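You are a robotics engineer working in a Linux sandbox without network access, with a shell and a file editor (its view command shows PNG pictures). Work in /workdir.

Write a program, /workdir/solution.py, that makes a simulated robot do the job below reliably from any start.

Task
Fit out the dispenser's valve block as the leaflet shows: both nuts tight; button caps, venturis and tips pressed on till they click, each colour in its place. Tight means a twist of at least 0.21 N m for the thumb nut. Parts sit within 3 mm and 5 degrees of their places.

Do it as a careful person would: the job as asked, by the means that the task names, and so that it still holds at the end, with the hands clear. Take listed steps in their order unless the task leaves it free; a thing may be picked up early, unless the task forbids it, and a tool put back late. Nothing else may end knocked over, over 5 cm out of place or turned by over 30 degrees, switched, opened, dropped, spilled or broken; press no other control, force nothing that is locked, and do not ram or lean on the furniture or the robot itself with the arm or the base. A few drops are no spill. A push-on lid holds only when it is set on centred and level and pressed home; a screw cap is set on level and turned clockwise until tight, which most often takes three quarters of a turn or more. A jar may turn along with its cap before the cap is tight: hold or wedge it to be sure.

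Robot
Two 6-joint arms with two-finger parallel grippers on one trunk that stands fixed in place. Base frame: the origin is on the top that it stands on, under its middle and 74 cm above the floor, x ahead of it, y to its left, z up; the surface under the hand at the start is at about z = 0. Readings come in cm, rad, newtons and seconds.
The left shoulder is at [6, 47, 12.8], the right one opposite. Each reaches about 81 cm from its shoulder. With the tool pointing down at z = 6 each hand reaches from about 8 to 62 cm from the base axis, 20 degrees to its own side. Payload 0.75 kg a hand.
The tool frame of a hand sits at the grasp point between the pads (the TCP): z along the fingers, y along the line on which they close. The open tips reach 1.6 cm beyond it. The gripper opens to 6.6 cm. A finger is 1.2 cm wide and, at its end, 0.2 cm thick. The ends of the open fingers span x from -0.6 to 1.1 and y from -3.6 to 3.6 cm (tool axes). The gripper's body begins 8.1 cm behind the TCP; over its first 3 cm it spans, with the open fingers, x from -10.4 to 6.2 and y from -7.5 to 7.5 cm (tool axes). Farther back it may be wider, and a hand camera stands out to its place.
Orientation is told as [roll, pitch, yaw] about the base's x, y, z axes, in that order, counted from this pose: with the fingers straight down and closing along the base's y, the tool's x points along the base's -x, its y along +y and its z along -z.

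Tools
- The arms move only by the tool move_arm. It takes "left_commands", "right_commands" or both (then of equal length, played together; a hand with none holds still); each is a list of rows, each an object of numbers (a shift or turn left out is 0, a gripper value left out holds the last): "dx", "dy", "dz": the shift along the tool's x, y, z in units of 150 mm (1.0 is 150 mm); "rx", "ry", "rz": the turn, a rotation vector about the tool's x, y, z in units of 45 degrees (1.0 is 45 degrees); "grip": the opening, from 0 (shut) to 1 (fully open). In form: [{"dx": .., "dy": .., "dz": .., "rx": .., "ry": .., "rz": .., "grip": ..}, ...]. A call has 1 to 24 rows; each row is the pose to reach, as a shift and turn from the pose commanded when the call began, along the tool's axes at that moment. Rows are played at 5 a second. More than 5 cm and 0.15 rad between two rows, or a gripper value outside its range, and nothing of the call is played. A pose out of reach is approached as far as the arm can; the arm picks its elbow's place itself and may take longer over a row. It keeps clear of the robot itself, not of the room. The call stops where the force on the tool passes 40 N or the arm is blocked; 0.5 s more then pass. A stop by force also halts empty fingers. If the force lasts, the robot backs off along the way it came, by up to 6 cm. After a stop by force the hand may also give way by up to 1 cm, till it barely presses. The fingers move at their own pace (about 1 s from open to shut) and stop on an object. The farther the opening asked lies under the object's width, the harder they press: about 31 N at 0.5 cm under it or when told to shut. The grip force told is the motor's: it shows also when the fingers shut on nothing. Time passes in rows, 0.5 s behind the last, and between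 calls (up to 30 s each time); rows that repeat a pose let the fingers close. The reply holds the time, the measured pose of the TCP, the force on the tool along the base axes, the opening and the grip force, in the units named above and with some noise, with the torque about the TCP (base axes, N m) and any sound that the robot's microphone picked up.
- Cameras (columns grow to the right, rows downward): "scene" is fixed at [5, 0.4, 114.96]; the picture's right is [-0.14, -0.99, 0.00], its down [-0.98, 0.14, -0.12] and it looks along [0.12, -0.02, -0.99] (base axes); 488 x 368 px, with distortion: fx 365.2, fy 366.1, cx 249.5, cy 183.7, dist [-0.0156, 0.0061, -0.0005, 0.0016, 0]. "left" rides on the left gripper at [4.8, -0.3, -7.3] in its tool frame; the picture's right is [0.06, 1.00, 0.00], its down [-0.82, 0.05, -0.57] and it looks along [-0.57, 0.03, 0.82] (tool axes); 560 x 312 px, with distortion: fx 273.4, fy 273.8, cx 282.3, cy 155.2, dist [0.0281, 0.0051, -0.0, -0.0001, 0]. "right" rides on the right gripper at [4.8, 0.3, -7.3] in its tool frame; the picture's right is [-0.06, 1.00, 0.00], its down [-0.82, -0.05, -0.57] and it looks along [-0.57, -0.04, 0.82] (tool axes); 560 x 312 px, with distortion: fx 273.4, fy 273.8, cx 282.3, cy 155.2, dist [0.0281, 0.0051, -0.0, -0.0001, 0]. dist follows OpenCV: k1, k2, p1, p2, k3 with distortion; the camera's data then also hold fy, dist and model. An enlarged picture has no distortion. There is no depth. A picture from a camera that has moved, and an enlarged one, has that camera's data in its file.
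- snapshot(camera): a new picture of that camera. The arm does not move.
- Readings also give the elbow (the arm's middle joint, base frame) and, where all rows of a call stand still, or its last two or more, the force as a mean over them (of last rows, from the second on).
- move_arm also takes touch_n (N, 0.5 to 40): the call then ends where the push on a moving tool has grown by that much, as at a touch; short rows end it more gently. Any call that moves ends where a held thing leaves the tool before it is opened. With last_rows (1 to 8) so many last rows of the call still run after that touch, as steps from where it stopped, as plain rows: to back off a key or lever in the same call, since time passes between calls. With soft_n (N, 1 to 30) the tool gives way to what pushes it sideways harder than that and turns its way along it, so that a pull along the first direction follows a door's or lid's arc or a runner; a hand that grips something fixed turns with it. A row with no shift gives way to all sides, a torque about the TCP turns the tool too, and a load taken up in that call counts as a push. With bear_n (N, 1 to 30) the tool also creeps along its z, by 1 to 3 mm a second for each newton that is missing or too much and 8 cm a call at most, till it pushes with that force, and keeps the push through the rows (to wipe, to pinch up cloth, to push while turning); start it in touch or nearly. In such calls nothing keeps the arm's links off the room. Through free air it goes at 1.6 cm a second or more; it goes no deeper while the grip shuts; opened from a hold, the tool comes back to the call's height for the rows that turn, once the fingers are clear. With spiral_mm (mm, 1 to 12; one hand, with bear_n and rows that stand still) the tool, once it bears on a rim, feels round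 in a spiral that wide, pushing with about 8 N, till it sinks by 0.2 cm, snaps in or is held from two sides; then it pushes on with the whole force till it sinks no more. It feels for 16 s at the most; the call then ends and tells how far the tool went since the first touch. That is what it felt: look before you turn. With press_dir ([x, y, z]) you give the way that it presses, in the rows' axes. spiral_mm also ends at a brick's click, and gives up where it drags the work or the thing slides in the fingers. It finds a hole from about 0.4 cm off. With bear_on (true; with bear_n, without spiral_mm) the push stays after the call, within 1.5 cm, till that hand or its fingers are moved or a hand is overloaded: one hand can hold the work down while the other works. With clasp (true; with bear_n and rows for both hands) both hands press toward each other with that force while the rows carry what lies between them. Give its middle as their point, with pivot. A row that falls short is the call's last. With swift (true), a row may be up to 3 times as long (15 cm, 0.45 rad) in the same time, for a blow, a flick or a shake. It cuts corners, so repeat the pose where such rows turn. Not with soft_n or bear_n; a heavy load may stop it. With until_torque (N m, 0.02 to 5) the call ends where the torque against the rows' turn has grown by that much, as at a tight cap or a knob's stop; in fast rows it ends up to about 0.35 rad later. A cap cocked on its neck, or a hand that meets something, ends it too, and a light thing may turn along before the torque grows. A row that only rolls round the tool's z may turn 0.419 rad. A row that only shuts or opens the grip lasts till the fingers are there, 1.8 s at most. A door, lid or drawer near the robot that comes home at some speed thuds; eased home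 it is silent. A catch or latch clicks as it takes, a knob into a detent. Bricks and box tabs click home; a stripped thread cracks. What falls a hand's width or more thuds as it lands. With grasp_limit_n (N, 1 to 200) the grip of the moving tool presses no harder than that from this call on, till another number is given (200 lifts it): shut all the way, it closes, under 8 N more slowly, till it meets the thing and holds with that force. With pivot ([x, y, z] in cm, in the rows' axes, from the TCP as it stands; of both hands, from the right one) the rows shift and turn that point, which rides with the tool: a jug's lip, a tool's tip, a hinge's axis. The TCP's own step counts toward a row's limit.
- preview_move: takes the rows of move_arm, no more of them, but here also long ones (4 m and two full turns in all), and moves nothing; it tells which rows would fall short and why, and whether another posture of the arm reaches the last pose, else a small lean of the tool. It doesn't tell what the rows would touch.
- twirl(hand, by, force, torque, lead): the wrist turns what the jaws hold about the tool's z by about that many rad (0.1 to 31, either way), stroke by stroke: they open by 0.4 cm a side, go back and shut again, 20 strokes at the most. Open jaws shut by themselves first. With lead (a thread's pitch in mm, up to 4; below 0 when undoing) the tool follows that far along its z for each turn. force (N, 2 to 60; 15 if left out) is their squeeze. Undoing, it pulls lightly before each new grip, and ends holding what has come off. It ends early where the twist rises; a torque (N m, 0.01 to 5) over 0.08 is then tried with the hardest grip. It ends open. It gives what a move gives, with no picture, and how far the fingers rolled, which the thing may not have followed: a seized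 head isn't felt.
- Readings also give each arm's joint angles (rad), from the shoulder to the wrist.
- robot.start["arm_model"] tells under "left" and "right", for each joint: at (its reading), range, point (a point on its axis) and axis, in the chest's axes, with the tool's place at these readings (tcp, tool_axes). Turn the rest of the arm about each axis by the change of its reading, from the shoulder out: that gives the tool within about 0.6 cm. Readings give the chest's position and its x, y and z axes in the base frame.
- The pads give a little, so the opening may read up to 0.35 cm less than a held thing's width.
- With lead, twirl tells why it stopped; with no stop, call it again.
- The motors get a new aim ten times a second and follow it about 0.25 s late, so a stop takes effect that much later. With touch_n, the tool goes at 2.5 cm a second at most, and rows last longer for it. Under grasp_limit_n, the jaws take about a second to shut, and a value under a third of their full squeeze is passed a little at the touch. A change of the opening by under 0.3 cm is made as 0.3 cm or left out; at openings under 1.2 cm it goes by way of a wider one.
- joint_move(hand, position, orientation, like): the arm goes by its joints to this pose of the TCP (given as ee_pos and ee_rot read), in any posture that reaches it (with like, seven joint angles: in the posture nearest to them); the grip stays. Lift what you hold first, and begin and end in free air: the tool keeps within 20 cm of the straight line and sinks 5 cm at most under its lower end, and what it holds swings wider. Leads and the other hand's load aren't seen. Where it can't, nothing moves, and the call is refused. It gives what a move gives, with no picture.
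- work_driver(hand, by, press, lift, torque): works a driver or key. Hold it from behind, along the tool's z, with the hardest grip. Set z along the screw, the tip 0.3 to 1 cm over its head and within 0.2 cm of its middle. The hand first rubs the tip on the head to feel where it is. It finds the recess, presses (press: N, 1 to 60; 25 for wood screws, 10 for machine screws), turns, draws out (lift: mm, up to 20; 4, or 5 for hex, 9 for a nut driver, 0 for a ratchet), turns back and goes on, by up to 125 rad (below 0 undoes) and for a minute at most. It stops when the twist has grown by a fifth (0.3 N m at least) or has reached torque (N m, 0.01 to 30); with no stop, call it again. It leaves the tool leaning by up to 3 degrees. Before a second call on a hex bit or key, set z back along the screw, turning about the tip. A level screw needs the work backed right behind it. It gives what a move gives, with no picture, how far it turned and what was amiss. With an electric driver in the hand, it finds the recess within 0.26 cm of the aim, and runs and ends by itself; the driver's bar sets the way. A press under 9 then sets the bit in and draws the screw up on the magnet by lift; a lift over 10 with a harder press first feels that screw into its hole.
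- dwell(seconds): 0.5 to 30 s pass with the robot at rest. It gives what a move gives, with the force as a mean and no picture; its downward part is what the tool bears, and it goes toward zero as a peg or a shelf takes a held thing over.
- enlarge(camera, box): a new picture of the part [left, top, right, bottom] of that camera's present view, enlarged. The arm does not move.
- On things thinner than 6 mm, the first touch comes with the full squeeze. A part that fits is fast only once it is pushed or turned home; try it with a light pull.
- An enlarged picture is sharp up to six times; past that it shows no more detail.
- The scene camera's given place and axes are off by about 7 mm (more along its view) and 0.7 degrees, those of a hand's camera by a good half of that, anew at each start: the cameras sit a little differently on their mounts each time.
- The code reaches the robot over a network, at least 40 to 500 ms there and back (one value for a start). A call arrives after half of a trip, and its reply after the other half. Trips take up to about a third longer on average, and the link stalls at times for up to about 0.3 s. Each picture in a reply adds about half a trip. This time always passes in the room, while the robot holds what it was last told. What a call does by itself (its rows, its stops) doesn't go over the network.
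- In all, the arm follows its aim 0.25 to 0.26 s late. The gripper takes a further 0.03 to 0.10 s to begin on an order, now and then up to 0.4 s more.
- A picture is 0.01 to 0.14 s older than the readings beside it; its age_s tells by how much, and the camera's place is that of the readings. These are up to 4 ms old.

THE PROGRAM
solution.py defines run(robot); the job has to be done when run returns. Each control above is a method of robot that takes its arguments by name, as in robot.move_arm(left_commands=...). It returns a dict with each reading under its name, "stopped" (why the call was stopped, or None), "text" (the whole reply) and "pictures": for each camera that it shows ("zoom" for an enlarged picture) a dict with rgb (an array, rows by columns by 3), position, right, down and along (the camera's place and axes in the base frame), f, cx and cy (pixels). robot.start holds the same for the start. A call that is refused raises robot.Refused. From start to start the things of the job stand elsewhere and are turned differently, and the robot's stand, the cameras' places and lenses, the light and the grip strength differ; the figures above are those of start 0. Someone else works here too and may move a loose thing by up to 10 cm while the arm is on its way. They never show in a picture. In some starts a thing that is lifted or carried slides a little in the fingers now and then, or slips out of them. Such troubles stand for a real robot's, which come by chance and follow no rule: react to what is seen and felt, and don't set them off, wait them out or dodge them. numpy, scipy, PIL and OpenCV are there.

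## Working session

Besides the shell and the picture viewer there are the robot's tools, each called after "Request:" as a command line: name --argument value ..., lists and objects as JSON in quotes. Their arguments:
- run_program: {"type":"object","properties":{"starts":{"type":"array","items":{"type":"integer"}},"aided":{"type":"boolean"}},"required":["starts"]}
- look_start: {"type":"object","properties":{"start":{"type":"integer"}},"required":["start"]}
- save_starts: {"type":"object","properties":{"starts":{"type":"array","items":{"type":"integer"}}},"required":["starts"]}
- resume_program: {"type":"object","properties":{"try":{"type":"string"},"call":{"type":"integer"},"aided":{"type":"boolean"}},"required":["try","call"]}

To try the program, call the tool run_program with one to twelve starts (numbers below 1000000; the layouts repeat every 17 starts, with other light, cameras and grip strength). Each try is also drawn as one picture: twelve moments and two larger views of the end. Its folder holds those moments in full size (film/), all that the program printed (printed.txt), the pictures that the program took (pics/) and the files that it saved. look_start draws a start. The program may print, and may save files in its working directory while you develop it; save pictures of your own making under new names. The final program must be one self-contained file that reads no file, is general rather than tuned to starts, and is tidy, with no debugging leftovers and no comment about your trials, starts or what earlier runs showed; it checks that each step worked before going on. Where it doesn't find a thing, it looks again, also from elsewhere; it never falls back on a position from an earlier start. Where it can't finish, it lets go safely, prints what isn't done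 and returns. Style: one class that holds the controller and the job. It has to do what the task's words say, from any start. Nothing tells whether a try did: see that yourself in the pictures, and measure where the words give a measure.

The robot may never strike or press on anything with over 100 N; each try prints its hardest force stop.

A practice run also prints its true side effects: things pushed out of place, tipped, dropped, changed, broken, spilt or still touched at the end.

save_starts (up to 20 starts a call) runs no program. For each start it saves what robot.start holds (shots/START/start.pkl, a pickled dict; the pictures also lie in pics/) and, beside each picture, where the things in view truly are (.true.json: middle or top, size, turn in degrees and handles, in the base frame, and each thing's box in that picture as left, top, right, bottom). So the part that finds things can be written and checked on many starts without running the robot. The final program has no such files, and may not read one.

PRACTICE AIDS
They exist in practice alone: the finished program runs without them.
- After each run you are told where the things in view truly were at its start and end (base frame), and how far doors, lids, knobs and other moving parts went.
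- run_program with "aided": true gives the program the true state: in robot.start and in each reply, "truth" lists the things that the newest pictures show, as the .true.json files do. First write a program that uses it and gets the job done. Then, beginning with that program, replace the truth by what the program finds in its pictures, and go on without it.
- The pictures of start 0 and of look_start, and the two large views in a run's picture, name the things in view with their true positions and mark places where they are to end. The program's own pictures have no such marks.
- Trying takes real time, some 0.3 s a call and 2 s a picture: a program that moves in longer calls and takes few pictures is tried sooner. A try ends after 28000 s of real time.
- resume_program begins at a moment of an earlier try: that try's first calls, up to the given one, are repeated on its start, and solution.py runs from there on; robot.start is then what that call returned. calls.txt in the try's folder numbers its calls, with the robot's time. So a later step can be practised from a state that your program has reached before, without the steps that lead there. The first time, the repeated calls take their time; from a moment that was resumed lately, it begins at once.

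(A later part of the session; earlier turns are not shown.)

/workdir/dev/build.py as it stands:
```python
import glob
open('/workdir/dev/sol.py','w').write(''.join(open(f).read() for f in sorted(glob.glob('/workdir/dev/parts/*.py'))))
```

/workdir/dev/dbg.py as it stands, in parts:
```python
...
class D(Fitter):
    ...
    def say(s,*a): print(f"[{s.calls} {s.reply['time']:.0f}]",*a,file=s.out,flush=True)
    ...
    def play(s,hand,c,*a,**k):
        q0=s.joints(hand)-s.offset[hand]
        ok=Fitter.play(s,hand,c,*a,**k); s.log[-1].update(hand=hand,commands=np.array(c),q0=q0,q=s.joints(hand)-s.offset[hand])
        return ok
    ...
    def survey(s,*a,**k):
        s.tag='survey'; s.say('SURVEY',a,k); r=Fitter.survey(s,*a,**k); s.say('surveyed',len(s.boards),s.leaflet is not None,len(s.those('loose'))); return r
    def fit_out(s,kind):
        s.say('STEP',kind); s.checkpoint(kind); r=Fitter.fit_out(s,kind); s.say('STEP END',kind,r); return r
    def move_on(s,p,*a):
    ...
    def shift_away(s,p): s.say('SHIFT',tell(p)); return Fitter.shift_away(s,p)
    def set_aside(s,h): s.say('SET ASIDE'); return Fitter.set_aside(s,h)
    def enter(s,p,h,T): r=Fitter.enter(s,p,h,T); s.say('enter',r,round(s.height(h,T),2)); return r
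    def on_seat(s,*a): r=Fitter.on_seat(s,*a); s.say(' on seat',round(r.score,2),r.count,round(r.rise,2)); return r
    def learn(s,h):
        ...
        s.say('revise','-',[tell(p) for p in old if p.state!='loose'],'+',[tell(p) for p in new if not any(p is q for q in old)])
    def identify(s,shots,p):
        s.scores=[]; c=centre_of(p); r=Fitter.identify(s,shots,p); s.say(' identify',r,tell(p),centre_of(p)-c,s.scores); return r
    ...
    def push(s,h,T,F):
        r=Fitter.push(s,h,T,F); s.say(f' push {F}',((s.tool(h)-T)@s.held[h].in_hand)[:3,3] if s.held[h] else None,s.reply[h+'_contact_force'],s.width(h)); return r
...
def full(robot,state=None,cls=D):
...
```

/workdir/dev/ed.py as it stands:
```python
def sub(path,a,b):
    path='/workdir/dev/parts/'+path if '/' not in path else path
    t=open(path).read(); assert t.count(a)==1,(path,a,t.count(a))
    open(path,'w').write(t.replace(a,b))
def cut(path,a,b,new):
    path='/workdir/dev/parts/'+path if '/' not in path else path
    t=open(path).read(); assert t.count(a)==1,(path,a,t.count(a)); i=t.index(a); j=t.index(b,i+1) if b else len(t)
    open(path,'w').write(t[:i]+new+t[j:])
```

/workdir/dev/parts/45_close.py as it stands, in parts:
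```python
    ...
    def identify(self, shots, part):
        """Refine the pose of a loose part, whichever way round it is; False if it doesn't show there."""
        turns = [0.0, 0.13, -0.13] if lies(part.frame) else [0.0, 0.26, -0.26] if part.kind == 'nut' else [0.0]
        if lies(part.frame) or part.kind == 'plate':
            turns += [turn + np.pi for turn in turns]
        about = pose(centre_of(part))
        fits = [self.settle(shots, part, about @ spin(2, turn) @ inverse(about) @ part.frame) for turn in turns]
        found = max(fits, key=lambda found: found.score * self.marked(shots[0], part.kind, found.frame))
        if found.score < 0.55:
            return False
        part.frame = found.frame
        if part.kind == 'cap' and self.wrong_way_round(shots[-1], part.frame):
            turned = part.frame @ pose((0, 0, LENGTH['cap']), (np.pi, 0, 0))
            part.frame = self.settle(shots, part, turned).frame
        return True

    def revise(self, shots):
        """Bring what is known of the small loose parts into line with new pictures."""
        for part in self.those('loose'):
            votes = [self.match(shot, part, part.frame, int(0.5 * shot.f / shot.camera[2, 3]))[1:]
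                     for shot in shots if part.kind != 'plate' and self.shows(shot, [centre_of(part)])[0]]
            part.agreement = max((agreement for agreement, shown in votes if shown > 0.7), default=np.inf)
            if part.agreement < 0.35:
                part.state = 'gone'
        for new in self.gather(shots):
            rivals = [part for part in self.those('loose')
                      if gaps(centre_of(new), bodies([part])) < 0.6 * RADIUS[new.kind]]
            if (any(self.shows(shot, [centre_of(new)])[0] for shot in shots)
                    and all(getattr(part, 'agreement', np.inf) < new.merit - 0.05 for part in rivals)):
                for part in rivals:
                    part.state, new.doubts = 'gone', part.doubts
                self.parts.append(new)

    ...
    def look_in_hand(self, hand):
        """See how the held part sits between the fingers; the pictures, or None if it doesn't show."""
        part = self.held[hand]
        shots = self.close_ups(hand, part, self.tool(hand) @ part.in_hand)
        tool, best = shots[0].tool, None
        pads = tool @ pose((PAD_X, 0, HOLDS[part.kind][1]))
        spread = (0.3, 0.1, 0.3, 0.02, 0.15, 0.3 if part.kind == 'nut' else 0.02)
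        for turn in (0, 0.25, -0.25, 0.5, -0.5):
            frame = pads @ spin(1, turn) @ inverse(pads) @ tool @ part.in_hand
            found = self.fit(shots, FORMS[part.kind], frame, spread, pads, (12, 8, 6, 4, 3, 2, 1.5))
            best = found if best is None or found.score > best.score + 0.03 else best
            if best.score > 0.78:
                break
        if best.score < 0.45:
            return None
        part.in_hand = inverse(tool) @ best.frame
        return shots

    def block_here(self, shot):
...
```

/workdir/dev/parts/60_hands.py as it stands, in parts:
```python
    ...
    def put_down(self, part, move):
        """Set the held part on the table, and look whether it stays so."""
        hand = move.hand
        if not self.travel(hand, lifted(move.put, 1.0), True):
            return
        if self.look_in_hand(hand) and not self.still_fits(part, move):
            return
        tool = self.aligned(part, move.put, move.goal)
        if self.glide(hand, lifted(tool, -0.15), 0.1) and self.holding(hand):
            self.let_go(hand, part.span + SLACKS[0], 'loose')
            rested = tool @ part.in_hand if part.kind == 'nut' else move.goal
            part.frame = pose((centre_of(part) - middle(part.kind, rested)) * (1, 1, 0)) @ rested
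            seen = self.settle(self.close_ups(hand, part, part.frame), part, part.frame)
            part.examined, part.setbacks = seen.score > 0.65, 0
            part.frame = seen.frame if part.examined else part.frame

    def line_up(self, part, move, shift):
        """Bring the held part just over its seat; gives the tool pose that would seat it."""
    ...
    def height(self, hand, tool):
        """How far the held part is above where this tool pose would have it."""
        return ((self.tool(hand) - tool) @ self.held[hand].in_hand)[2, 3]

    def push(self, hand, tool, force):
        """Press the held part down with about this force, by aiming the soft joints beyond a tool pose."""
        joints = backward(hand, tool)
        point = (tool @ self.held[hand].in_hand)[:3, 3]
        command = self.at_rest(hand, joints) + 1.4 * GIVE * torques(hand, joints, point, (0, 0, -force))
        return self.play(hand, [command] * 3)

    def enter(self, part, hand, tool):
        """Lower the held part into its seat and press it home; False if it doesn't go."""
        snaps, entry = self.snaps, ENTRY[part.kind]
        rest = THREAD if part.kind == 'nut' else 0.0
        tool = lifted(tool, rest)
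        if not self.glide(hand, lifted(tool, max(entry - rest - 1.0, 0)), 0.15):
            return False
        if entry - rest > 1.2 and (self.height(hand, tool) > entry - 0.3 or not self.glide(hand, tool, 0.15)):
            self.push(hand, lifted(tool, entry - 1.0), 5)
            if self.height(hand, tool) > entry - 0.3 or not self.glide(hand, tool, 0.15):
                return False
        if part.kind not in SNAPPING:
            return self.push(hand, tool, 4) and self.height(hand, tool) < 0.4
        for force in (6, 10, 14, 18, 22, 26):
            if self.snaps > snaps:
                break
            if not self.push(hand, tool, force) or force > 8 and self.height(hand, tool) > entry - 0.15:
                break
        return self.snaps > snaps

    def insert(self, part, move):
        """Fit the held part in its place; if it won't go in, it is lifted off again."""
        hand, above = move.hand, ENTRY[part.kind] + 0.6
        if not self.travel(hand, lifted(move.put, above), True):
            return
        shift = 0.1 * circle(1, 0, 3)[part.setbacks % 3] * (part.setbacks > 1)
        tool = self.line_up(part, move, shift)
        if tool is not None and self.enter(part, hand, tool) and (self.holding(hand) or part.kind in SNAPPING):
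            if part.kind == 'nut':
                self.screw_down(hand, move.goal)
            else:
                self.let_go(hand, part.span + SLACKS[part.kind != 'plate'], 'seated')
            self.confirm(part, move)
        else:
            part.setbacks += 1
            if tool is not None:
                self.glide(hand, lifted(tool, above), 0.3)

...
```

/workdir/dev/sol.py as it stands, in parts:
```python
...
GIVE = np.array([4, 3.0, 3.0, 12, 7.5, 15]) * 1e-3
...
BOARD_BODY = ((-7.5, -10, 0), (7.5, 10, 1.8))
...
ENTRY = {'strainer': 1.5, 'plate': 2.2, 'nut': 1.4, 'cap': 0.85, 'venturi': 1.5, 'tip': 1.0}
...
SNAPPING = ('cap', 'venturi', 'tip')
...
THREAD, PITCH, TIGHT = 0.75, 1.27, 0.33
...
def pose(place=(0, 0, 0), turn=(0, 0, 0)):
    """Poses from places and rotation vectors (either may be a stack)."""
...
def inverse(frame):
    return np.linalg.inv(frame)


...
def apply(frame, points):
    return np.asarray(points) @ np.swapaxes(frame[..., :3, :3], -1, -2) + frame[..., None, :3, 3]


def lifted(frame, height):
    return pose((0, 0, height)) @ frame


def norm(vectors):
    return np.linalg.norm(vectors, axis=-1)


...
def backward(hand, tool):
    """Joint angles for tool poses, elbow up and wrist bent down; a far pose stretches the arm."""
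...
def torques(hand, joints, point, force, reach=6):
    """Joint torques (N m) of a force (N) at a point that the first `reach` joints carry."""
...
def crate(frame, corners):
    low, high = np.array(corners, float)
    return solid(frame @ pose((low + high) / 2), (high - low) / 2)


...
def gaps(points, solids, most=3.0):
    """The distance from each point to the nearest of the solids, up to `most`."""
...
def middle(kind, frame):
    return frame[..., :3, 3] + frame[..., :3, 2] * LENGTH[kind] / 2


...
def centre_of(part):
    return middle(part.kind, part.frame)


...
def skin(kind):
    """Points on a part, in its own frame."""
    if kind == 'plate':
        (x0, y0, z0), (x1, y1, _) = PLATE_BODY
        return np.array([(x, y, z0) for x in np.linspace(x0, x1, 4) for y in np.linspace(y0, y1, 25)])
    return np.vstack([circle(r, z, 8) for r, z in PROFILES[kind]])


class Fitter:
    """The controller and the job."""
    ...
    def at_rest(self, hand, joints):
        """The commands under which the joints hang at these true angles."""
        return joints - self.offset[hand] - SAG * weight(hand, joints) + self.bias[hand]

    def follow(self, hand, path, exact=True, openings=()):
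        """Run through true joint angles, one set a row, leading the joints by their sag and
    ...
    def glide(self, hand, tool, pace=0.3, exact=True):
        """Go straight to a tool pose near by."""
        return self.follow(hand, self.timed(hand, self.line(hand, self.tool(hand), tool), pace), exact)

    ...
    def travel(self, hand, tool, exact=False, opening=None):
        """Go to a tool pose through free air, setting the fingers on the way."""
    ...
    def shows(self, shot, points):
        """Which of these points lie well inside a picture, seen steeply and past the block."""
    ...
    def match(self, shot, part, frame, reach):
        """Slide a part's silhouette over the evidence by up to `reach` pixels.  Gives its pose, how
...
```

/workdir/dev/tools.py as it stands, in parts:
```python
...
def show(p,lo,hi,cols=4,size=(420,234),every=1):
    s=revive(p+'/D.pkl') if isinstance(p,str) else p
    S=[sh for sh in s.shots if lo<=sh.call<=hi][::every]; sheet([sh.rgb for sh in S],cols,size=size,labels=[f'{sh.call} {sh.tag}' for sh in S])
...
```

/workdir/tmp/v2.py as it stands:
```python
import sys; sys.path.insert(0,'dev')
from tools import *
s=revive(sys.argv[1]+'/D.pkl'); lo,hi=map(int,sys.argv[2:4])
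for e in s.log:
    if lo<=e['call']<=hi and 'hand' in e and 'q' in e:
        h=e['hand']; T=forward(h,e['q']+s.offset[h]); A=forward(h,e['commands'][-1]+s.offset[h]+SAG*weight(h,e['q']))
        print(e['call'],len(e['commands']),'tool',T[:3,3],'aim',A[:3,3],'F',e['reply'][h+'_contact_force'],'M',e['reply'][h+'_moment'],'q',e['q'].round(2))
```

```bash
cd /workdir && cat > tmp/e1.py <<'E'
import sys; sys.path.insert(0,'dev')
from ed import *
cut('60_hands.py','    def enter(self, part, hand, tool):','    def insert(self','''    def stir(self, hand, tool):
        """Move the held part round in a small spiral about a tool pose, so that it slips off a rim."""
        angles = np.arange(20) * np.pi / 4
        spiral = np.linspace(0.15, 0.4, 20)[:, None] * np.c_[np.cos(angles), np.sin(angles), 0 * angles]
        return self.follow(hand, backward(hand, pose(np.vstack([spiral, (0, 0, 0)])) @ tool))

    def enter(self, part, hand, tool):
        """Lower the held part into its seat and press it home; False if it doesn't go."""
        rest = THREAD if part.kind == 'nut' else 0.0
        snaps, tool, entry = self.snaps, lifted(tool, rest), ENTRY[part.kind] - rest
        inside = lifted(tool, max(entry - 0.9, -0.15))
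        if not self.glide(hand, inside, 0.15):
            return False
        for _ in range(2):
            if self.height(hand, tool) > entry - 0.42 and not self.stir(hand, inside):
                return False
        if self.height(hand, tool) > entry - 0.3 or entry > 1.2 and not self.glide(hand, tool, 0.15):
            return False
        if part.kind not in SNAPPING:
            return self.push(hand, tool, 4) and self.height(hand, tool) < 0.35
        for force in (6, 10, 14, 18, 22, 26):
            if self.snaps > snaps or not self.push(hand, tool, force):
                break
        return self.snaps > snaps

''')
sub('45_close.py','''        part.in_hand = inverse(tool) @ best.frame
        return shots
''','''        before, now = middle(part.kind, tool @ part.in_hand), middle(part.kind, best.frame)
        ray = (now - shots[0].camera[:3, 3]) / norm(now - shots[0].camera[:3, 3])
        depth = (now - before) @ ray
        slid = abs(depth) > 0.4 or abs((now - before) @ np.cross(ray, tool[:3, 1])) > 0.2
        part.in_hand = inverse(tool) @ pose(-depth * ray * (not slid and part.kind != 'plate')) @ best.frame
        return shots
''')
sub('45_close.py','''        """See how the held part sits between the fingers; the pictures, or None if it doesn't show."""''','''        """See how the held part sits between the fingers; the pictures, or None if it doesn't show.
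        A picture tells little of a small part's distance, so that is kept unless the part has slid."""''')
sub('45_close.py','''            votes = [self.match(shot, part, part.frame, int(0.5 * shot.f / shot.camera[2, 3]))[1:]
                     for shot in shots if part.kind != 'plate' and self.shows(shot, [centre_of(part)])[0]]
            part.agreement = max((agreement for agreement, shown in votes if shown > 0.7), default=np.inf)
            if part.agreement < 0.35:
                part.state = 'gone'
''','''            votes = [self.match(shot, part, part.frame, int(0.8 * shot.f / shot.camera[2, 3]))
                     for shot in shots if part.kind != 'plate' and self.shows(shot, [centre_of(part)])[0]]
            frame, part.agreement, _ = max((vote for vote in votes if vote[2] > 0.7), key=lambda vote: vote[1],
                                           default=(part.frame, np.inf, 0))
            if part.agreement < 0.35:
                part.state = 'gone'
            elif norm((frame - part.frame)[:3, 3]) > 0.3:
                part.frame, part.examined = frame, False
''')
sub('45_close.py','''        if found.score < 0.55:
            return False
''','''        sunk = gaps(apply(found.frame, skin(part.kind)), [crate(frame, BOARD_BODY) for frame in self.boards])
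        if found.score < 0.55 or found.count < 25 or sunk.min() < -0.5:
            return False
''')
sub('60_hands.py','lifted(tool, -0.15), 0.1)','lifted(tool, -0.1), 0.1)')
sub('/workdir/dev/dbg.py','''    def on_seat(s''','''    def stir(s,h,T):
        a=s.height(h,T); r=Fitter.stir(s,h,T); s.say(f' STIR {a:.2f}->',((s.tool(h)-T)@s.held[h].in_hand)[:3,3],s.reply[h+'_contact_force']); return r
    def on_seat(s''')
E
python tmp/e1.py && python dev/build.py && cat > solution.py <<'E'
import sys
sys.path.insert(0,'/workdir/dev')
from dbg import *
class T(D):
    def insert(s,part,move):
        hand,above=move.hand,ENTRY[part.kind]+0.6
        if move.place in (0,3):
          for k,r in enumerate((0.1,0.15,0.15,0.2,0.2,0.25,0.25,0.3,0.3,0.4,0.4)):
            s.travel(hand,lifted(move.put,above),True)
            sh=r*np.array([np.cos(k*2.2),np.sin(k*2.2),0]); s.say('TRIAL',r,sh)
            tool=s.line_up(part,move,sh)
            if tool is None: s.say('no tool'); continue
            s.enter(part,hand,tool); s.glide(hand,lifted(tool,above),0.3)
        return D.insert(s,part,move)
    def fit_out(s,kind): return kind=='strainer' and D.fit_out(s,kind)
def run(robot): full(robot,'/workdir/runs/024_start0/cp108.pkl',T)
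E
```

```text
(no output)
```

Request:
resume_program --try "024_start0" --call 108 --aided true

```text
start 0: the program ran to its end; ended at 1133 s after 727 calls; force stops 0; side effects: none; picture: runs/025_start0/film.png
truly, at the start (base frame, cm): inlet strainer middle [12.5, 28.2, 1.4], turned -7.0 degrees; inlet strainer middle [45.1, 23.9, 1.4], turned -120.0 degrees; inlet strainer middle [18.3, 11.8, 1.4], turned -115.0 degrees; inlet strainer middle [23.0, 33.2, 1.4], turned 42.0 degrees; retaining plate middle [45.8, -5.1, 1.8], turned -91.0 degrees; venturi middle [38.1, 40.4, 1.2], turned 161.0 degrees; metering tip middle [25.1, -54.0, 0.8], turned -155.0 degrees; button cap middle [29.2, -43.4, 2.7], turned 95.0 degrees; venturi middle [35.3, 13.9, 1.2], turned 70.0 degrees; metering tip middle [39.7, -25.1, 0.8], turned -40.0 degrees; button cap middle [33.6, -27.2, 1.3], turned 36.0 degrees; venturi middle [52.6, 19.2, 1.2], turned -79.0 degrees; metering tip middle [23.8, -27.8, 0.8], turned -49.0 degrees; button cap middle [29.2, -52.3, 0.9], turned 156.0 degrees; venturi middle [60.8, 25.3, 1.2], turned 63.0 degrees; metering tip middle [26.3, -46.9, 0.8], turned -122.0 degrees
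truly, at the end (base frame, cm): inlet strainer middle [33.5, -3.2, 5.5], turned 173.0 degrees; inlet strainer middle [33.5, -16.4, 5.5], turned -122.0 degrees; inlet strainer middle [33.5, 3.4, 5.5], turned -94.0 degrees; inlet strainer middle [33.5, -9.8, 5.5], turned -33.0 degrees; retaining plate middle [45.8, -5.1, 1.8], turned -91.0 degrees; venturi middle [38.1, 40.4, 1.2], turned 161.0 degrees; metering tip middle [25.1, -54.0, 0.8], turned -155.0 degrees; button cap middle [29.2, -43.4, 2.7], turned 95.0 degrees; venturi middle [35.3, 13.9, 1.2], turned 70.0 degrees; metering tip middle [39.7, -25.1, 0.8], turned -40.0 degrees; button cap middle [33.6, -27.2, 1.3], turned 36.0 degrees; venturi middle [52.6, 19.2, 1.2], turned -79.0 degrees; metering tip middle [23.8, -27.8, 0.8], turned -49.0 degrees; button cap middle [29.2, -52.3, 0.9], turned 156.0 degrees; venturi middle [60.8, 25.3, 1.2], turned 63.0 degrees; metering tip middle [26.3, -46.9, 0.8], turned -122.0 degrees
Not fitted: 1 x plate, 2 x nut, 4 x cap, 4 x venturi, 4 x tip
```

```bash
cd /workdir; grep 'TRIAL\|STIR\|enter\|TEXT\|no tool\|PLAN\|push' runs/025_start0/log.txt | cut -c1-110 | sed 's/^\[[0-9]* [0-9]*\]//' | tr '\n' ' ' | sed 's/ TRIAL/\nT/g; s/  */ /g'
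```

```text
 PLAN strainer/pale[19.2 11.7 1.4]^:0.82 left 0.2 8 8 open 3.6 [34.39 3.19 4. ] [0. 0. 1.] 0 0.1s 
T 0.1 [0.1 0. 0. ] push 4 [-0.11 -0. 0.13] [0.2, 0.1, 5.3] 2.14 enter True 0.13 
T 0.15 [-0.09 0.12 0. ] push 4 [ 0.03 -0.09 0.28] [2.1, -3.3, 2.4] 2.14 enter True 0.28 
T 0.15 [-0.05 -0.14 0. ] push 4 [0.05 0.12 0.14] [0.7, -1.3, 7.6] 2.14 enter True 0.14 
T 0.2 [0.19 0.06 0. ] push 4 [-0.16 -0.01 0.16] [1.7, -2.5, 0.6] 2.14 enter True 0.16 
T 0.2 [-0.16 0.12 0. ] push 4 [ 0.12 -0.07 0.23] [1.6, -2.5, 2.3] 2.13 enter True 0.23 
T 0.25 [ 0. -0.25 0. ] STIR 0.95-> [ 0.01 0.23 -0.05] [-0.1, 0.9, 0.1] push 4 [0.04 0.23 0.12] [-0.8, 0.6, 5.4] 2.13 enter True 0.12 
T 0.25 [0.2 0.15 0. ] push 4 [-0.16 -0.12 0.19] [-2.2, 1.2, -0.8] 2.13 enter True 0.19 
T 0.3 [-0.29 0.09 0. ] push 4 [0.45 0.02 0.39] [2.2, -2.0, 1.5] 2.12 enter False 0.39 
T 0.3 [ 0.09 -0.28 0. ] no tool 
T 0.4 [0.23 0.33 0. ] no tool 
T 0.4 [-0.4 -0. 0. ] no tool PLAN strainer/pale[19.2 11.7 1.4]^:0.82 left 0.0 1 1 open 2.3 [34.39 3.19 4. ] [0. 0. 1.] 0 0.1s 
T 0.1 [0.1 0. 0. ] push 4 [-0.04 0.02 0.06] [-1.4, 0.7, -0.2] 2.11 enter True 0.06 
T 0.15 [-0.09 0.12 0. ] push 4 [ 0.11 -0.08 0.08] [4.2, -5.5, 2.6] 2.11 enter True 0.08 
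T 0.15 [-0.05 -0.14 0. ] push 4 [0.03 0.19 0.07] [-2.5, 4.0, 0.4] 2.11 enter True 0.07 
T 0.2 [0.19 0.06 0. ] push 4 [-0.13 -0.03 0.11] [-0.5, -1.4, 0.5] 2.11 enter True 0.11 
T 0.2 [-0.16 0.12 0. ] push 4 [ 0.17 -0.1 0.21] [4.1, -3.7, 1.6] 2.11 enter True 0.21 
T 0.25 [ 0. -0.25 0. ] STIR 0.84-> [0.06 0.22 0.37] [-3.7, 4.6, -1.3] push 4 [0.06 0.21 0.05] [1.0, -0.3, 6.5] 2.11 enter True 0.05 
T 0.25 [0.2 0.15 0. ] push 4 [-0.13 -0.1 0.23] [-0.2, -1.8, 1.4] 2.11 enter True 0.23 
T 0.3 [-0.29 0.09 0. ] push 4 [ 0.34 -0.06 0.38] [1.4, -2.0, 1.1] 2.11 enter False 0.38 
T 0.3 [ 0.09 -0.28 0. ] STIR 0.83-> [-0.02 0.23 -0.09] [1.0, -0.9, 0.9] push 4 [-0.04 0.26 0.03] [0.0, 0.8, 1.9] 2.11 enter True 0.03 
T 0.4 [0.23 0.33 0. ] STIR 0.90-> [ 0.06 -0.17 0.88] [0.5, -1.6, 8.8] STIR 0.88-> [-0.2 -0.29 0.23] [0.7, -2.2, 0.0] push 4 [-0.19 -0.28 0.11] [1.1, -3.5, 2.8] 2.1 enter True 0.11 
T 0.4 [-0.4 -0. 0. ] STIR 0.89-> [0.47 0.06 0.13] [0.8, 0.3, -1.7] push 4 [0.47 0.06 0.19] [3.8, -3.2, 1.8] 2.1 enter True 0.19 push 4 [0.03 0.07 0.05] [0.1, 0.1, -0.3] 2.1 enter True 0.05 PLAN strainer/pale[13.5 28. 1.4]^:0.82 left 0.2 8 8 open 3.6 [34.34 -3.41 4. ] [0. 0. 1.] 1 0.1s push 4 [ 0.01 -0.06 0.05] [1.8, -4.2, 7.4] 2.15 enter True 0.05 PLAN strainer/pale[24.1 33. 1.4]^:0.79 left 1.4 23 23 open 3.6 [ 34.29 -10.01 4. ] [0. 0. 1.] 2 push 4 [-0.07 0.02 0.11] [-2.2, 3.8, 2.9] 2.19 enter True 0.11 PLAN strainer/pale[46.2 23.6 1.3]^:0.71 left 2.7 15 15 open 3.6 [16. 6. 0.] [0. 0. 1.] None 0.1s PLAN strainer/pale[15.9 6. 1.4]^:0.71 right 0.7 15 15 open 3.6 [ 34.23 -16.61 4. ] [0. 0. 1.] 
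T 0.1 [0.1 0. 0. ] STIR 0.53-> [-0.01 0.03 -0.06] [-1.2, -0.3, -0.3] push 4 [-0.02 0.01 0.09] [-2.9, -1.5, 3.5] 2.17 enter True 0.09 
T 0.15 [-0.09 0.12 0. ] push 4 [ 0.11 -0.06 0.13] [-0.9, -0.2, 4.2] 2.17 enter True 0.13 
T 0.15 [-0.05 -0.14 0. ] push 4 [0.05 0.14 0.1 ] [1.3, 0.8, 4.5] 2.17 enter True 0.1 
T 0.2 [0.19 0.06 0. ] STIR 0.80-> [-0.13 -0.01 -0.22] [1.1, 1.0, -0.9] push 4 [-0.12 -0.03 0.09] [-0.1, -0.6, 8.0] 2.17 enter True 0.09 
T 0.2 [-0.16 0.12 0. ] push 4 [ 0.14 -0.11 0.14] [1.4, 0.0, 1.4] 2.17 enter True 0.14 
T 0.25 [ 0. -0.25 0. ] push 4 [-0.02 0.17 0.12] [3.2, 2.9, 6.3] 2.17 enter True 0.12 
T 0.25 [0.2 0.15 0. ] STIR 0.97-> [0.28 0.36 0.95] [1.8, 1.0, 10.6] STIR 0.95-> [0.26 0.34 0.95] [-0.1, -0.4, 8.4] enter False 1.55 
T 0.3 [-0.29 0.09 0. ] STIR 0.51-> [ 0.54 -0.2 -0.04] [2.9, 1.5, -1.3] push 4 [ 0.52 -0.16 0.25] [2.0, 1.2, 3.7] 2.11 enter True 0.25 
T 0.3 [ 0.09 -0.28 0. ] no tool 
T 0.4 [0.23 0.33 0. ] no tool 
T 0.4 [-0.4 -0. 0. ] no tool PLAN strainer/pale[15.9 6.1 1.4]^:0.71 right 0.0 8 8 open 2.3 [ 34.23 -16.61 4. ] [0. 0. 1.] 3 
T 0.1 [0.1 0. 0. ] push 4 [-0.01 -0.03 -0.01] [0.9, 0.9, -0.1] 2.11 enter True -0.01 
T 0.15 [-0.09 0.12 0. ] STIR 0.62-> [ 0.1 -0.14 0. ] [0.6, -1.6, -1.4] push 4 [ 0.13 -0.11 -0.03] [0.7, -0.5, 3.8] 2.11 enter True -0.03 
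T 0.15 [-0.05 -0.14 0. ] push 4 [0.07 0.11 0.04] [-0.4, -0.5, 1.3] 2.11 enter True 0.04 
T 0.2 [0.19 0.06 0. ] STIR 0.85-> [0.23 0.28 0.84] [-3.2, -1.9, 6.8] STIR 0.84-> [0.18 0.15 0.84] [-1.4, -0.4, 6.9] enter False 1.44 
T 0.2 [-0.16 0.12 0. ] push 4 [ 0.28 -0.1 -0.02] [1.7, 1.0, 3.7] 2.1 enter True -0.02 
T 0.25 [ 0. -0.25 0. ] push 4 [0.04 0.18 0.1 ] [2.0, 2.5, 1.2] 2.1 enter True 0.1 
T 0.25 [0.2 0.15 0. ] STIR 0.61-> [-0.1 -0.12 -0.05] [-0.6, -0.7, -1.1] push 4 [-0.12 -0.15 0.01] [-1.0, -1.7, 2.4] 2.1 enter True 0.01 
T 0.3 [-0.29 0.09 0. ] STIR 0.70-> [0.28 0.03 0.7 ] [2.1, -0.8, 5.4] STIR 0.70-> [0.31 0.03 0.69] [0.6, -0.9, 3.5] enter False 1.29 
T 0.3 [ 0.09 -0.28 0. ] no tool 
T 0.4 [0.23 0.33 0. ] no tool 
T 0.4 [-0.4 -0. 0. ] no tool PLAN strainer/pale[15.9 6.1 1.4]^:0.71 right 0.0 2 2 open 2.3 [ 34.23 -16.61 4. ] [0. 0. 1.] 3 
T 0.1 [0.1 0. 0. ] push 4 [ 0. -0.09 -0. ] [1.9, 1.4, 0.6] 2.1 enter True -0.0 
T 0.15 [-0.09 0.12 0. ] push 4 [ 0.22 -0.14 0.13] [3.2, -0.5, 1.1] 2.1 enter True 0.13 
T 0.15 [-0.05 -0.14 0. ] push 4 [0.18 0.06 0.12] [3.0, 1.8, 1.7] 2.1 enter True 0.12 
T 0.2 [0.19 0.06 0. ] push 4 [ 0.01 -0.06 0.09] [0.3, -0.2, 0.1] 2.1 enter True 0.09 
T 0.2 [-0.16 0.12 0. ] STIR 0.48-> [ 0.28 -0.16 -0.11] [2.8, 0.4, -1.0] push 4 [ 0.28 -0.12 0.13] [2.8, 0.8, 0.6] 2.1 enter True 0.13 
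T 0.25 [ 0. -0.25 0. ] push 4 [0.12 0.17 0.04] [2.5, 3.3, -0.7] 2.1 enter True 0.04 
T 0.25 [0.2 0.15 0. ] STIR 0.57-> [-0.02 -0.16 0.48] [-4.5, -5.6, 7.7] STIR 0.48-> [-0.03 -0.18 -0.18] [0.8, -0.3, 0.6] push 4 [-0.05 -0.19 -0.01] [-0.2, 0.2, 0.9] 2.1 enter True -0.01 
T 0.3 [-0.29 0.09 0. ] STIR 0.67-> [0.4 0.02 0.65] [-0.2, -1.0, 7.9] STIR 0.65-> [0.41 0.02 0.65] [1.1, 0.2, 9.3] enter False 1.25 
T 0.3 [ 0.09 -0.28 0. ] push 4 [-0.07 0.27 0.13] [0.4, 2.1, 7.3] 2.1 enter True 0.13 
T 0.4 [0.23 0.33 0. ] STIR 1.00-> [0.43 0.37 1.03] [1.0, 1.2, 9.9] STIR 1.03-> [0.49 0.42 1.04] [0.1, 0.0, 8.6] enter False 1.64 
T 0.4 [-0.4 -0. 0. ] push 4 [0.38 0.02 0.19] [2.6, 0.9, 1.7] 2.1 enter True 0.19 push 4 [0.03 0.07 0.11] [0.5, 0.6, 6.1] 2.1 enter True 0.11 
```

```bash
cd /workdir && cat > tmp/e1.py <<'E'
import sys; sys.path.insert(0,'dev')
from ed import *
cut('60_hands.py','    def push(self, hand, tool, force):','    def enter(self','''    def beyond(self, hand, tool, force):
        """How far past a tool pose the soft joints have to aim to press the held part down with a force."""
        point = (tool @ self.held[hand].in_hand)[:3, 3]
        return 1.4 * GIVE * torques(hand, backward(hand, tool), point, (0, 0, -force))

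    def push(self, hand, tool, force):
        return self.play(hand, [self.at_rest(hand, backward(hand, tool)) + self.beyond(hand, tool, force)] * 3)

    def stir(self, hand, tool):
        """Move the held part round in a small spiral under a light push, so that it slips off a rim."""
        angles = np.arange(20) * np.pi / 4
        spiral = np.linspace(0.15, 0.4, 20)[:, None] * np.c_[np.cos(angles), np.sin(angles), 0 * angles]
        path = backward(hand, pose(np.vstack([spiral, (0, 0, 0)])) @ tool)
        return self.follow(hand, path + self.beyond(hand, tool, 3))

''')
sub('60_hands.py','''        inside = lifted(tool, max(entry - 0.9, -0.15))
        if not self.glide(hand, inside, 0.15):
            return False
        for _ in range(2):
            if self.height(hand, tool) > entry - 0.42 and not self.stir(hand, inside):
''','''        if not self.glide(hand, lifted(tool, max(entry - 0.9, -0.15)), 0.15):
            return False
        for _ in range(2):
            if self.height(hand, tool) > entry - 0.42 and not self.stir(hand, lifted(tool, entry - 0.3)):
''')
E
python tmp/e1.py && python dev/build.py && cat > dev/brief.py <<'E'
"""python dev/brief.py RUN... : anomalies of a run's log"""
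import sys,re,glob
for pat in sys.argv[1:]:
  for d in sorted(glob.glob('/workdir/runs/'+pat)):
    L=open(d+'/log.txt').read().splitlines(); print('==',d.split('/')[-1]); n=dict(take=0,put=0,exam=0); last=''
    for l in L:
        m=re.match(r'\[(\d+) (\d+)\] +(.*)',l)
        if not m: print(l[:200]); continue
        t=m[3]; show=False
        n['take']+=t.startswith('take'); n['put']+=t.startswith('put '); n['exam']+=t.startswith('EXAMINE')
        if t.startswith(('EXAMINE','PLAN')): last=t.split()[1].split('[')[0]
        if t.startswith('TEXT'): show='snap' not in t and not ('twirl None' in t or 'rose to the torque' in t)
        elif t.startswith(('SURVEY (','STIR','SHIFT','SET ASIDE','REFUSED','Traceback','enter False','take loose','put held','put gone','NOTE')): show=True
        elif t.startswith('identify False'): show=True
        elif t.startswith('PLAN'): show='NONE' in t
        elif t.startswith('STEP END'): show='False' in t
        elif t.startswith('surveyed'): show=n['take']==0
        elif t.startswith('learn'): show='False' in t
        elif t.startswith('END'): show=True; t=t[:14]+f" done {t.count('(')} {n}"
        elif t.startswith('revise'): show=n['exam']>0 and '- [] ' not in t
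        elif t.startswith('in hand'):
            v=re.findall(r'\[([^\]]*)\]',t); show=max(map(float,v[0].split(',')))<0.7 or max(abs(float(x)) for x in v[1].split())>0.3 or max(abs(float(x)) for x in v[2].split())>6
        elif t.startswith('on seat'): show=float(t.split()[2])<0.6
        elif t.startswith('let go'): show=max(abs(float(x)) for x in re.findall(r'\[([^\]]*)\]',t)[0].split(','))>24
        if show: print(m[1],last if not t.startswith(('PLAN','identify','revise','SHIFT','END','SURVEY','surveyed')) else '',re.sub(r'\s+',' ',t)[:170])
E
python dev/brief.py 024_start0 && cat > solution.py <<'E'
import sys
sys.path.insert(0,'/workdir/dev')
from dbg import *
def run(robot): full(robot)
E
```

```text
== 024_start0
53  SURVEY () {}
108  surveyed 2 True 20
282 nut/black put held False [0.92] [ 16.06 -32.93 0.01]
444  revise - ['cap/blue[ 30. -43.5 0.9]^:0.70'] + ['cap/blue[ 28.9 -43.8 0.9]^:0.84']
444  identify False cap/blue[ 28.9 -43.8 0.9]^:0.84 [0. 0. 0.] [0.49]
447  PLAN cap/blue[ 29.5 -43.9 0.9]^:0.84 NONE 0.1s
497  identify False venturi/black[16. 14. 1.1]L45:0.85 [0. 0. 0.] [0.4, 0.36, 0.53, 0.38, 0.37, 0.37]
500  identify False venturi/black[16. 14. 1.1]L45:0.85 [0. 0. 0.] [0.38, 0.35, 0.36, 0.37, 0.28, 0.36]
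503  identify False venturi/black[16. 14. 1.1]L45:0.85 [0. 0. 0.] [0.45, 0.43, 0.5, 0.35, 0.46, 0.37]
503  SURVEY () {'place': array([15.98, 13.98, 1.14]), 'radius': 13}
564  revise - ['venturi/black[ 16.1 -10. 1.1]L-135:0.83'] + ['venturi/black[15.5 -9.2 1.1]L-135:0.78']
580 venturi/black TEXT move_arm None right hand out of reach, approached as far as the arm can: row 15 (row 15: the arm would meet the robot's body; short by 0.5 cm and 0.0 rad)
580 venturi/black take loose [] [0. 0. 0.] w 3.54 0.0 [0.6, 0.4, 1.6]
590 venturi/black TEXT move_arm None right hand out of reach, approached as far as the arm can: row 2 (row 2: the arm would meet the robot's body; short by 0.7 cm and 0.0 rad)
592 venturi/black take loose [0.94] [0. 0.03 0.05] w 3.6 0.1 [-0.1, 0.0, -1.4]
666  revise - ['venturi/black[32.7 14.6 1.1]L165:0.50'] + ['strainer/pale[26.7 16.8 1.3]^:0.73']
699 venturi/black enter False 1.5
705 venturi/black enter False 1.54
716 venturi/black enter False 1.63
727 venturi/black enter False 1.54
941  identify False tip/purple[ 16. -24.1 0.8]L-45:0.84 [0. 0. 0.] [0.4, 0.47, 0.46, 0.33, 0.3, 0.39]
944  identify False tip/purple[ 16. -24.1 0.8]L-45:0.84 [0. 0. 0.] [0.42, 0.41, 0.53, 0.4, 0.4, 0.42]
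947  identify False tip/purple[ 16. -24.1 0.8]L-45:0.84 [0. 0. 0.] [0.44, 0.42, 0.51, 0.35, 0.37, 0.29]
947  SURVEY () {'place': array([ 16. , -24.14, 0.75]), 'radius': 13}
1059  END real 879 [ done 19 {'take': 40, 'put': 20, 'exam': 31}
```

Request:
run_program --starts '[15,8,7]' --aided true

```text
start 15: the program ran to its end; ended at 4052 s after 948 calls; force stops 0; side effects: none; picture: runs/026_start15/film.png
truly, at the start (base frame, cm): inlet strainer middle [46.1, 31.0, 1.4], turned -72.0 degrees; inlet strainer middle [41.5, 48.6, 1.4], turned -16.0 degrees; inlet strainer middle [16.0, 36.3, 1.4], turned -163.0 degrees; inlet strainer middle [29.9, 47.7, 1.4], turned -11.0 degrees; retaining plate middle [43.3, -0.3, 1.8], turned -83.0 degrees; venturi middle [36.1, 42.4, 1.2], turned -174.0 degrees; metering tip middle [42.5, -49.3, 0.7], turned 3.0 degrees; button cap middle [25.6, -21.0, 0.9], turned -112.0 degrees; venturi middle [15.1, 24.4, 1.2], turned 31.0 degrees; metering tip middle [26.2, -31.7, 0.7], turned -125.0 degrees; button cap middle [37.3, -10.5, 0.9], turned 95.0 degrees; venturi middle [19.9, 16.9, 1.2], turned 83.0 degrees; metering tip middle [48.0, -22.4, 0.7], turned -137.0 degrees; button cap middle [40.1, -32.8, 2.7], turned -87.0 degrees; venturi middle [51.4, 33.4, 1.2], turned -82.0 degrees; button cap middle [32.3, -31.2, 2.7], turned -68.0 degrees
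truly, at the end (base frame, cm): inlet strainer middle [33.5, -11.4, 5.5], turned -85.0 degrees; retaining plate middle [32.1, -1.4, 7.3], turned -90.0 degrees; venturi middle [36.1, 42.4, 1.2], turned -174.0 degrees; metering tip middle [42.5, -49.3, 0.7], turned 3.0 degrees; button cap middle [25.6, -21.0, 0.9], turned -112.0 degrees; venturi middle [15.1, 24.4, 1.2], turned 31.0 degrees; metering tip middle [26.2, -31.7, 0.7], turned -125.0 degrees; button cap middle [37.3, -10.5, 0.9], turned 95.0 degrees; venturi middle [19.9, 16.9, 1.2], turned 83.0 degrees; metering tip middle [48.0, -22.4, 0.7], turned -137.0 degrees; button cap middle [40.1, -32.8, 2.7], turned -87.0 degrees; venturi middle [51.4, 33.4, 1.2], turned -82.0 degrees; metering tip middle [50.2, -28.7, 0.8], turned 51.0 degrees; button cap middle [32.3, -31.2, 2.7], turned -68.0 degrees; thumb nut middle [32.1, 13.2, 8.4], turned 22.0 degrees; thumb nut middle [32.1, -16.1, 8.4], turned -131.0 degrees
Not fitted: 1 x nut, 4 x cap, 4 x venturi, 4 x tip

start 8: the program ran to its end; ended at 2374 s after 1265 calls; force stops 1, the hardest at 40 N; side effects: dispenser leaflet is still touched; picture: runs/026_start8/film.png
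truly, at the start (base frame, cm): inlet strainer middle [21.2, 44.0, 1.4], turned 48.0 degrees; inlet strainer middle [7.6, 11.0, 1.4], turned -123.0 degrees; inlet strainer middle [30.5, 10.4, 1.4], turned -151.0 degrees; retaining plate middle [32.2, -11.2, 1.8], turned -85.0 degrees; venturi middle [15.6, 31.6, 1.2], turned 101.0 degrees; metering tip middle [19.6, -29.3, 0.7], turned -75.0 degrees; button cap middle [30.8, -44.2, 2.7], turned -23.0 degrees; venturi middle [44.0, 43.3, 1.2], turned -154.0 degrees; metering tip middle [36.6, -35.9, 0.8], turned -107.0 degrees; button cap middle [40.2, -25.3, 0.9], turned 3.0 degrees; venturi middle [39.0, 16.6, 1.2], turned -99.0 degrees; metering tip middle [12.0, -23.9, 0.8], turned 65.0 degrees; button cap middle [23.6, -27.1, 0.9], turned -13.0 degrees; venturi middle [1.6, 25.6, 1.2], turned 34.0 degrees; metering tip middle [38.4, -40.2, 0.8], turned -13.0 degrees; button cap middle [13.3, -36.3, 0.9], turned 157.0 degrees
truly, at the end (base frame, cm): inlet strainer middle [23.5, 3.4, 5.5], turned 78.0 degrees; retaining plate middle [22.0, -6.6, 7.2], turned -90.0 degrees; metering tip middle [19.6, -29.3, 0.7], turned -75.0 degrees; button cap middle [20.8, 3.4, 8.8], turned 135.0 degrees; venturi middle [17.2, -16.4, 6.9], turned 180.0 degrees; venturi middle [17.2, 3.4, 6.9], turned 141.0 degrees; metering tip middle [12.0, -23.9, 0.8], turned 65.0 degrees; venturi middle [1.6, 25.6, 1.2], turned 34.0 degrees; metering tip middle [38.4, -40.2, 0.8], turned -13.0 degrees; thumb nut middle [22.1, -21.1, 8.4], turned 131.0 degrees; thumb nut middle [22.1, 8.1, 8.4], turned 29.0 degrees; tip board middle [25.6, -40.4, 0.9], turned -90.0 degrees; dispenser leaflet middle [34.2, -18.0, 9.5], turned -59.0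 degrees; plate rest middle [32.3, -8.9, 0.7], turned -69.0 degrees; venturi board middle [26.5, 26.0, 0.9], turned -90.0 degrees
The robot refused a move: row 1 steps farther than a row can; nothing moved
Not fitted: 1 x venturi, 4 x tip

start 7: the program ran to its end; ended at 1894 s after 1003 calls; force stops 2, the hardest at 49 N; side effects: none; picture: runs/026_start7/film.png
truly, at the start (base frame, cm): inlet strainer middle [55.0, 33.2, 1.4], turned -21.0 degrees; inlet strainer middle [12.7, 34.0, 1.4], turned 76.0 degrees; inlet strainer middle [27.8, 27.5, 1.4], turned 142.0 degrees; retaining plate middle [46.5, 1.7, 1.8], turned -82.0 degrees; venturi middle [22.1, 21.3, 1.2], turned -3.0 degrees; metering tip middle [36.6, -9.5, 0.7], turned 179.0 degrees; button cap middle [46.1, -19.7, 0.9], turned -76.0 degrees; venturi middle [46.1, 38.3, 1.2], turned -12.0 degrees; metering tip middle [23.3, -28.0, 0.7], turned -147.0 degrees; button cap middle [32.4, -45.5, 1.3], turned 171.0 degrees; venturi middle [12.6, 21.3, 1.2], turned 105.0 degrees; metering tip middle [52.2, -27.3, 0.8], turned 12.0 degrees; button cap middle [39.8, -33.5, 2.7], turned -112.0 degrees; venturi middle [52.2, 44.4, 1.2], turned -3.0 degrees; metering tip middle [50.6, -22.9, 0.7], turned -7.0 degrees; button cap middle [25.6, -40.6, 0.9], turned -98.0 degrees
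truly, at the end (base frame, cm): inlet strainer middle [33.5, 13.4, 5.5], turned -36.0 degrees; inlet strainer middle [33.5, 0.2, 5.5], turned 172.0 degrees; retaining plate middle [32.2, 3.6, 7.3], turned -90.0 degrees; venturi middle [27.2, 0.2, 6.9], turned 100.0 degrees; metering tip middle [23.9, 13.4, 5.6], turned 5.0 degrees; button cap middle [30.8, 13.4, 8.8], turned -136.0 degrees; venturi middle [27.2, -6.4, 6.9], turned 27.0 degrees; metering tip middle [23.9, 6.8, 5.6], turned -120.0 degrees; button cap middle [30.8, 6.8, 8.8], turned -171.0 degrees; venturi middle [27.2, 6.8, 6.9], turned 53.0 degrees; metering tip middle [23.9, 0.2, 5.6], turned -16.0 degrees; button cap middle [30.8, 0.2, 8.8], turned -112.0 degrees; venturi middle [27.2, 13.4, 6.9], turned 120.0 degrees; metering tip middle [23.9, -6.4, 5.6], turned -5.0 degrees; button cap middle [30.8, -6.4, 8.8], turned -99.0 degrees; thumb nut middle [32.1, 18.1, 8.4], turned 133.0 degrees
The valve block is fitted out.
```

```bash
cd /workdir; python dev/brief.py 026_start15 | head -60
```

```text
== 026_start15
54  SURVEY () {}
118  surveyed 2 True 22
148  identify False strainer/pale[14.9 37.5 1.1]L-75:0.50 [0. 0. 0.] [0.37, 0.37, 0.35, 0.29, 0.28, 0.26]
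197  identify False strainer/pale[40.9 50.1 1.1]L-90:0.52 [0. 0. 0.] [0.34, 0.23, 0.29, 0.3, 0.29, 0.31]
223 strainer/pale STIR 0.14-> [-0.17 0.12 -0.59] [2.2, -7.3, 0.5]
301 nut/black put held False [0.8] [ 18.83 -47.06 -0.04]
323 nut/black put held False [0.83] [-28.08 -15.97 -0.02]
341 nut/black in hand [0.66, 0.65, 0.66, 0.45, 0.39] [-0.02 -0.06 -0.01] [-0.02 -0.91 0.09] w 2.5
346 nut/black in hand [0.65, 0.66, 0.66, 0.58, 0.4] [-0. -0. -0.] [ 0.03 -0.04 0.04] w 2.5
356 nut/black on seat 0.46 221 0.11
373 nut/black TEXT twirl the grip shut on nothing fingers rolled: 6.632 / strokes: 3 / stopped: the grip shut on nothing
392 nut/black in hand [0.65, 0.66, 0.64, 0.5, 0.4] [-0.03 0.02 -0.02] [ 0.13 -1.27 0.36] w 2.5
396 nut/black in hand [0.66, 0.67, 0.66, 0.58, 0.41] [0. 0. 0.] [-0.05 0.15 0.01] w 2.5
417 nut/black in hand [0.67, 0.66, 0.67, 0.51, 0.41] [0.02 0. 0.01] [ 0.12 -0.68 1.59] w 2.51
420 nut/black TEXT twirl the grip shut on nothing fingers rolled: 3.665 / strokes: 2 / stopped: the grip shut on nothing
436 nut/black in hand [0.61, 0.64, 0.62, 0.63, 0.45] [-0.04 0.03 -0.02] [ 0.16 -0.9 0.37] w 2.5
439 nut/black in hand [0.64, 0.67, 0.64, 0.6, 0.42] [-0.02 0.01 -0.01] [0.27 7.16 0.16] w 2.5
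442 nut/black in hand [0.66, 0.62, 0.66, 0.59, 0.48] [-0. -0.01 -0. ] [ 0.28 -0.31 0.01] w 2.5
460 nut/black in hand [0.69, 0.59, 0.66, 0.57, 0.29] [0.03 0.03 0.01] [ 0.08 5.66 -0.64] w 2.5
478 nut/black in hand [0.66, 0.66, 0.67, 0.51, 0.38] [-0.01 -0.09 -0. ] [-0.18 -1.05 0.2 ] w 2.5
482 nut/black in hand [0.64, 0.65, 0.65, 0.6, 0.44] [-0. -0. -0.] [ 0.03 -0.1 -0.03] w 2.5
492 nut/black on seat 0.47 219 0.18
509 nut/black TEXT twirl the grip shut on nothing fingers rolled: 0.0 / strokes: 0 / stopped: the grip shut on nothing
525 nut/black in hand [0.65, 0.65, 0.64, 0.58, 0.41] [-0.04 -0.04 -0.02] [ 0.14 -0.79 0.61] w 2.5
535 nut/black on seat 0.46 223 0.1
555 nut/black in hand [0.69, 0.6, 0.6, 0.56, 0.3] [0. 0. 0.] [0. 0.17 0.29] w 2.5
561 nut/black TEXT twirl the grip shut on nothing fingers rolled: 0.0 / strokes: 0 / stopped: the grip shut on nothing
566 nut/black on seat 0.58 169 -0.23
580 nut/black in hand [0.63, 0.64, 0.63, 0.58, 0.41] [-0.01 -0.02 -0. ] [-0.05 -0.83 0.01] w 2.5
584 nut/black in hand [0.64, 0.67, 0.64, 0.57, 0.38] [-0. -0. -0.] [ 0.05 -0.01 -0.05] w 2.5
594 nut/black on seat 0.45 222 0.07
611 nut/black TEXT twirl the grip shut on nothing fingers rolled: 9.774 / strokes: 4 / stopped: the grip shut on nothing
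628 nut/black in hand [0.64, 0.65, 0.64, 0.57, 0.4] [-0.04 -0.01 -0.02] [ 0.07 -0.78 -0.21] w 2.5
632 nut/black in hand [0.65, 0.65, 0.64, 0.58, 0.39] [-0. 0. -0.] [ 0.01 -0.14 0.02] w 2.5
642 nut/black on seat 0.47 225 0.1
656 nut/black in hand [0.69, 0.61, 0.69, 0.57, 0.29] [0.03 0.05 0.02] [0.16 1.79 0.03] w 2.5
665 nut/black TEXT twirl the grip shut on nothing fingers rolled: 3.491 / strokes: 2 / stopped: the grip shut on nothing
682 nut/black in hand [0.64, 0.65, 0.64, 0.6, 0.41] [-0.02 -0.01 -0.01] [ 0.08 -0.95 0.51] w 2.5
685 nut/black in hand [0.65, 0.64, 0.65, 0.54, 0.38] [ 0. -0. 0.] [-0.02 0.07 0.07] w 2.5
695 nut/black on seat 0.45 219 0.19
712 nut/black TEXT twirl the grip shut on nothing fingers rolled: 0.314 / strokes: 1 / stopped: the grip shut on nothing
717 nut/black on seat 0.53 219 0.2
744 nut/black on seat 0.48 221 0.15
758 nut/black in hand [0.69, 0.62, 0.69, 0.56, 0.32] [0.03 0.04 0.01] [ 0.09 2.33 -0.09] w 2.5
761 nut/black TEXT twirl the grip shut on nothing fingers rolled: 3.491 / strokes: 2 / stopped: the grip shut on nothing
777 nut/black in hand [0.66, 0.63, 0.66, 0.59, 0.42] [-0.01 -0.05 -0. ] [-0.08 -0.71 -0.14] w 2.5
787 nut/black on seat 0.48 221 0.22
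811 nut/black on seat 0.46 221 0.14
831 nut/black in hand [0.68, 0.64, 0.68, 0.6, 0.3] [ 0. 0. -0.] [ 0.01 0.15 -0.07] w 2.5
834 nut/black TEXT twirl the grip shut on nothing fingers rolled: 6.632 / strokes: 3 / stopped: the grip shut on nothing
851 nut/black in hand [0.67, 0.66, 0.68, 0.61, 0.36] [-0.04 0.09 -0.02] [ 0.16 -1.16 0.39] w 2.66
854 nut/black in hand [0.67, 0.68, 0.67, 0.67, 0.44] [ 0. -0. 0.] [ 0.06 0.01 -0.03] w 2.66
864 nut/black on seat 0.48 221 0.24
888 nut/black TEXT twirl the grip shut on nothing fingers rolled: 0.0 / strokes: 0 / stopped: the grip shut on nothing
906 nut/black in hand [0.65, 0.63, 0.66, 0.6, 0.43] [-0.04 0. -0.02] [ 0.17 -1.37 -0.9 ] w 2.5
916 nut/black on seat 0.47 218 0.15
930 nut/black in hand [0.69, 0.61, 0.69, 0.57, 0.57] [0.09 0.05 0.04] [0.07 1.54 0.63] w 2.5
937 nut/black in hand [0.69, 0.63, 0.69, 0.59, 0.56] [-0. 0. -0.] [-0.1 -0.04 0.07] w 2.5
940 nut/black TEXT twirl the grip shut on nothing fingers rolled: 0.0 / strokes: 0 / stopped: the grip shut on nothing
```

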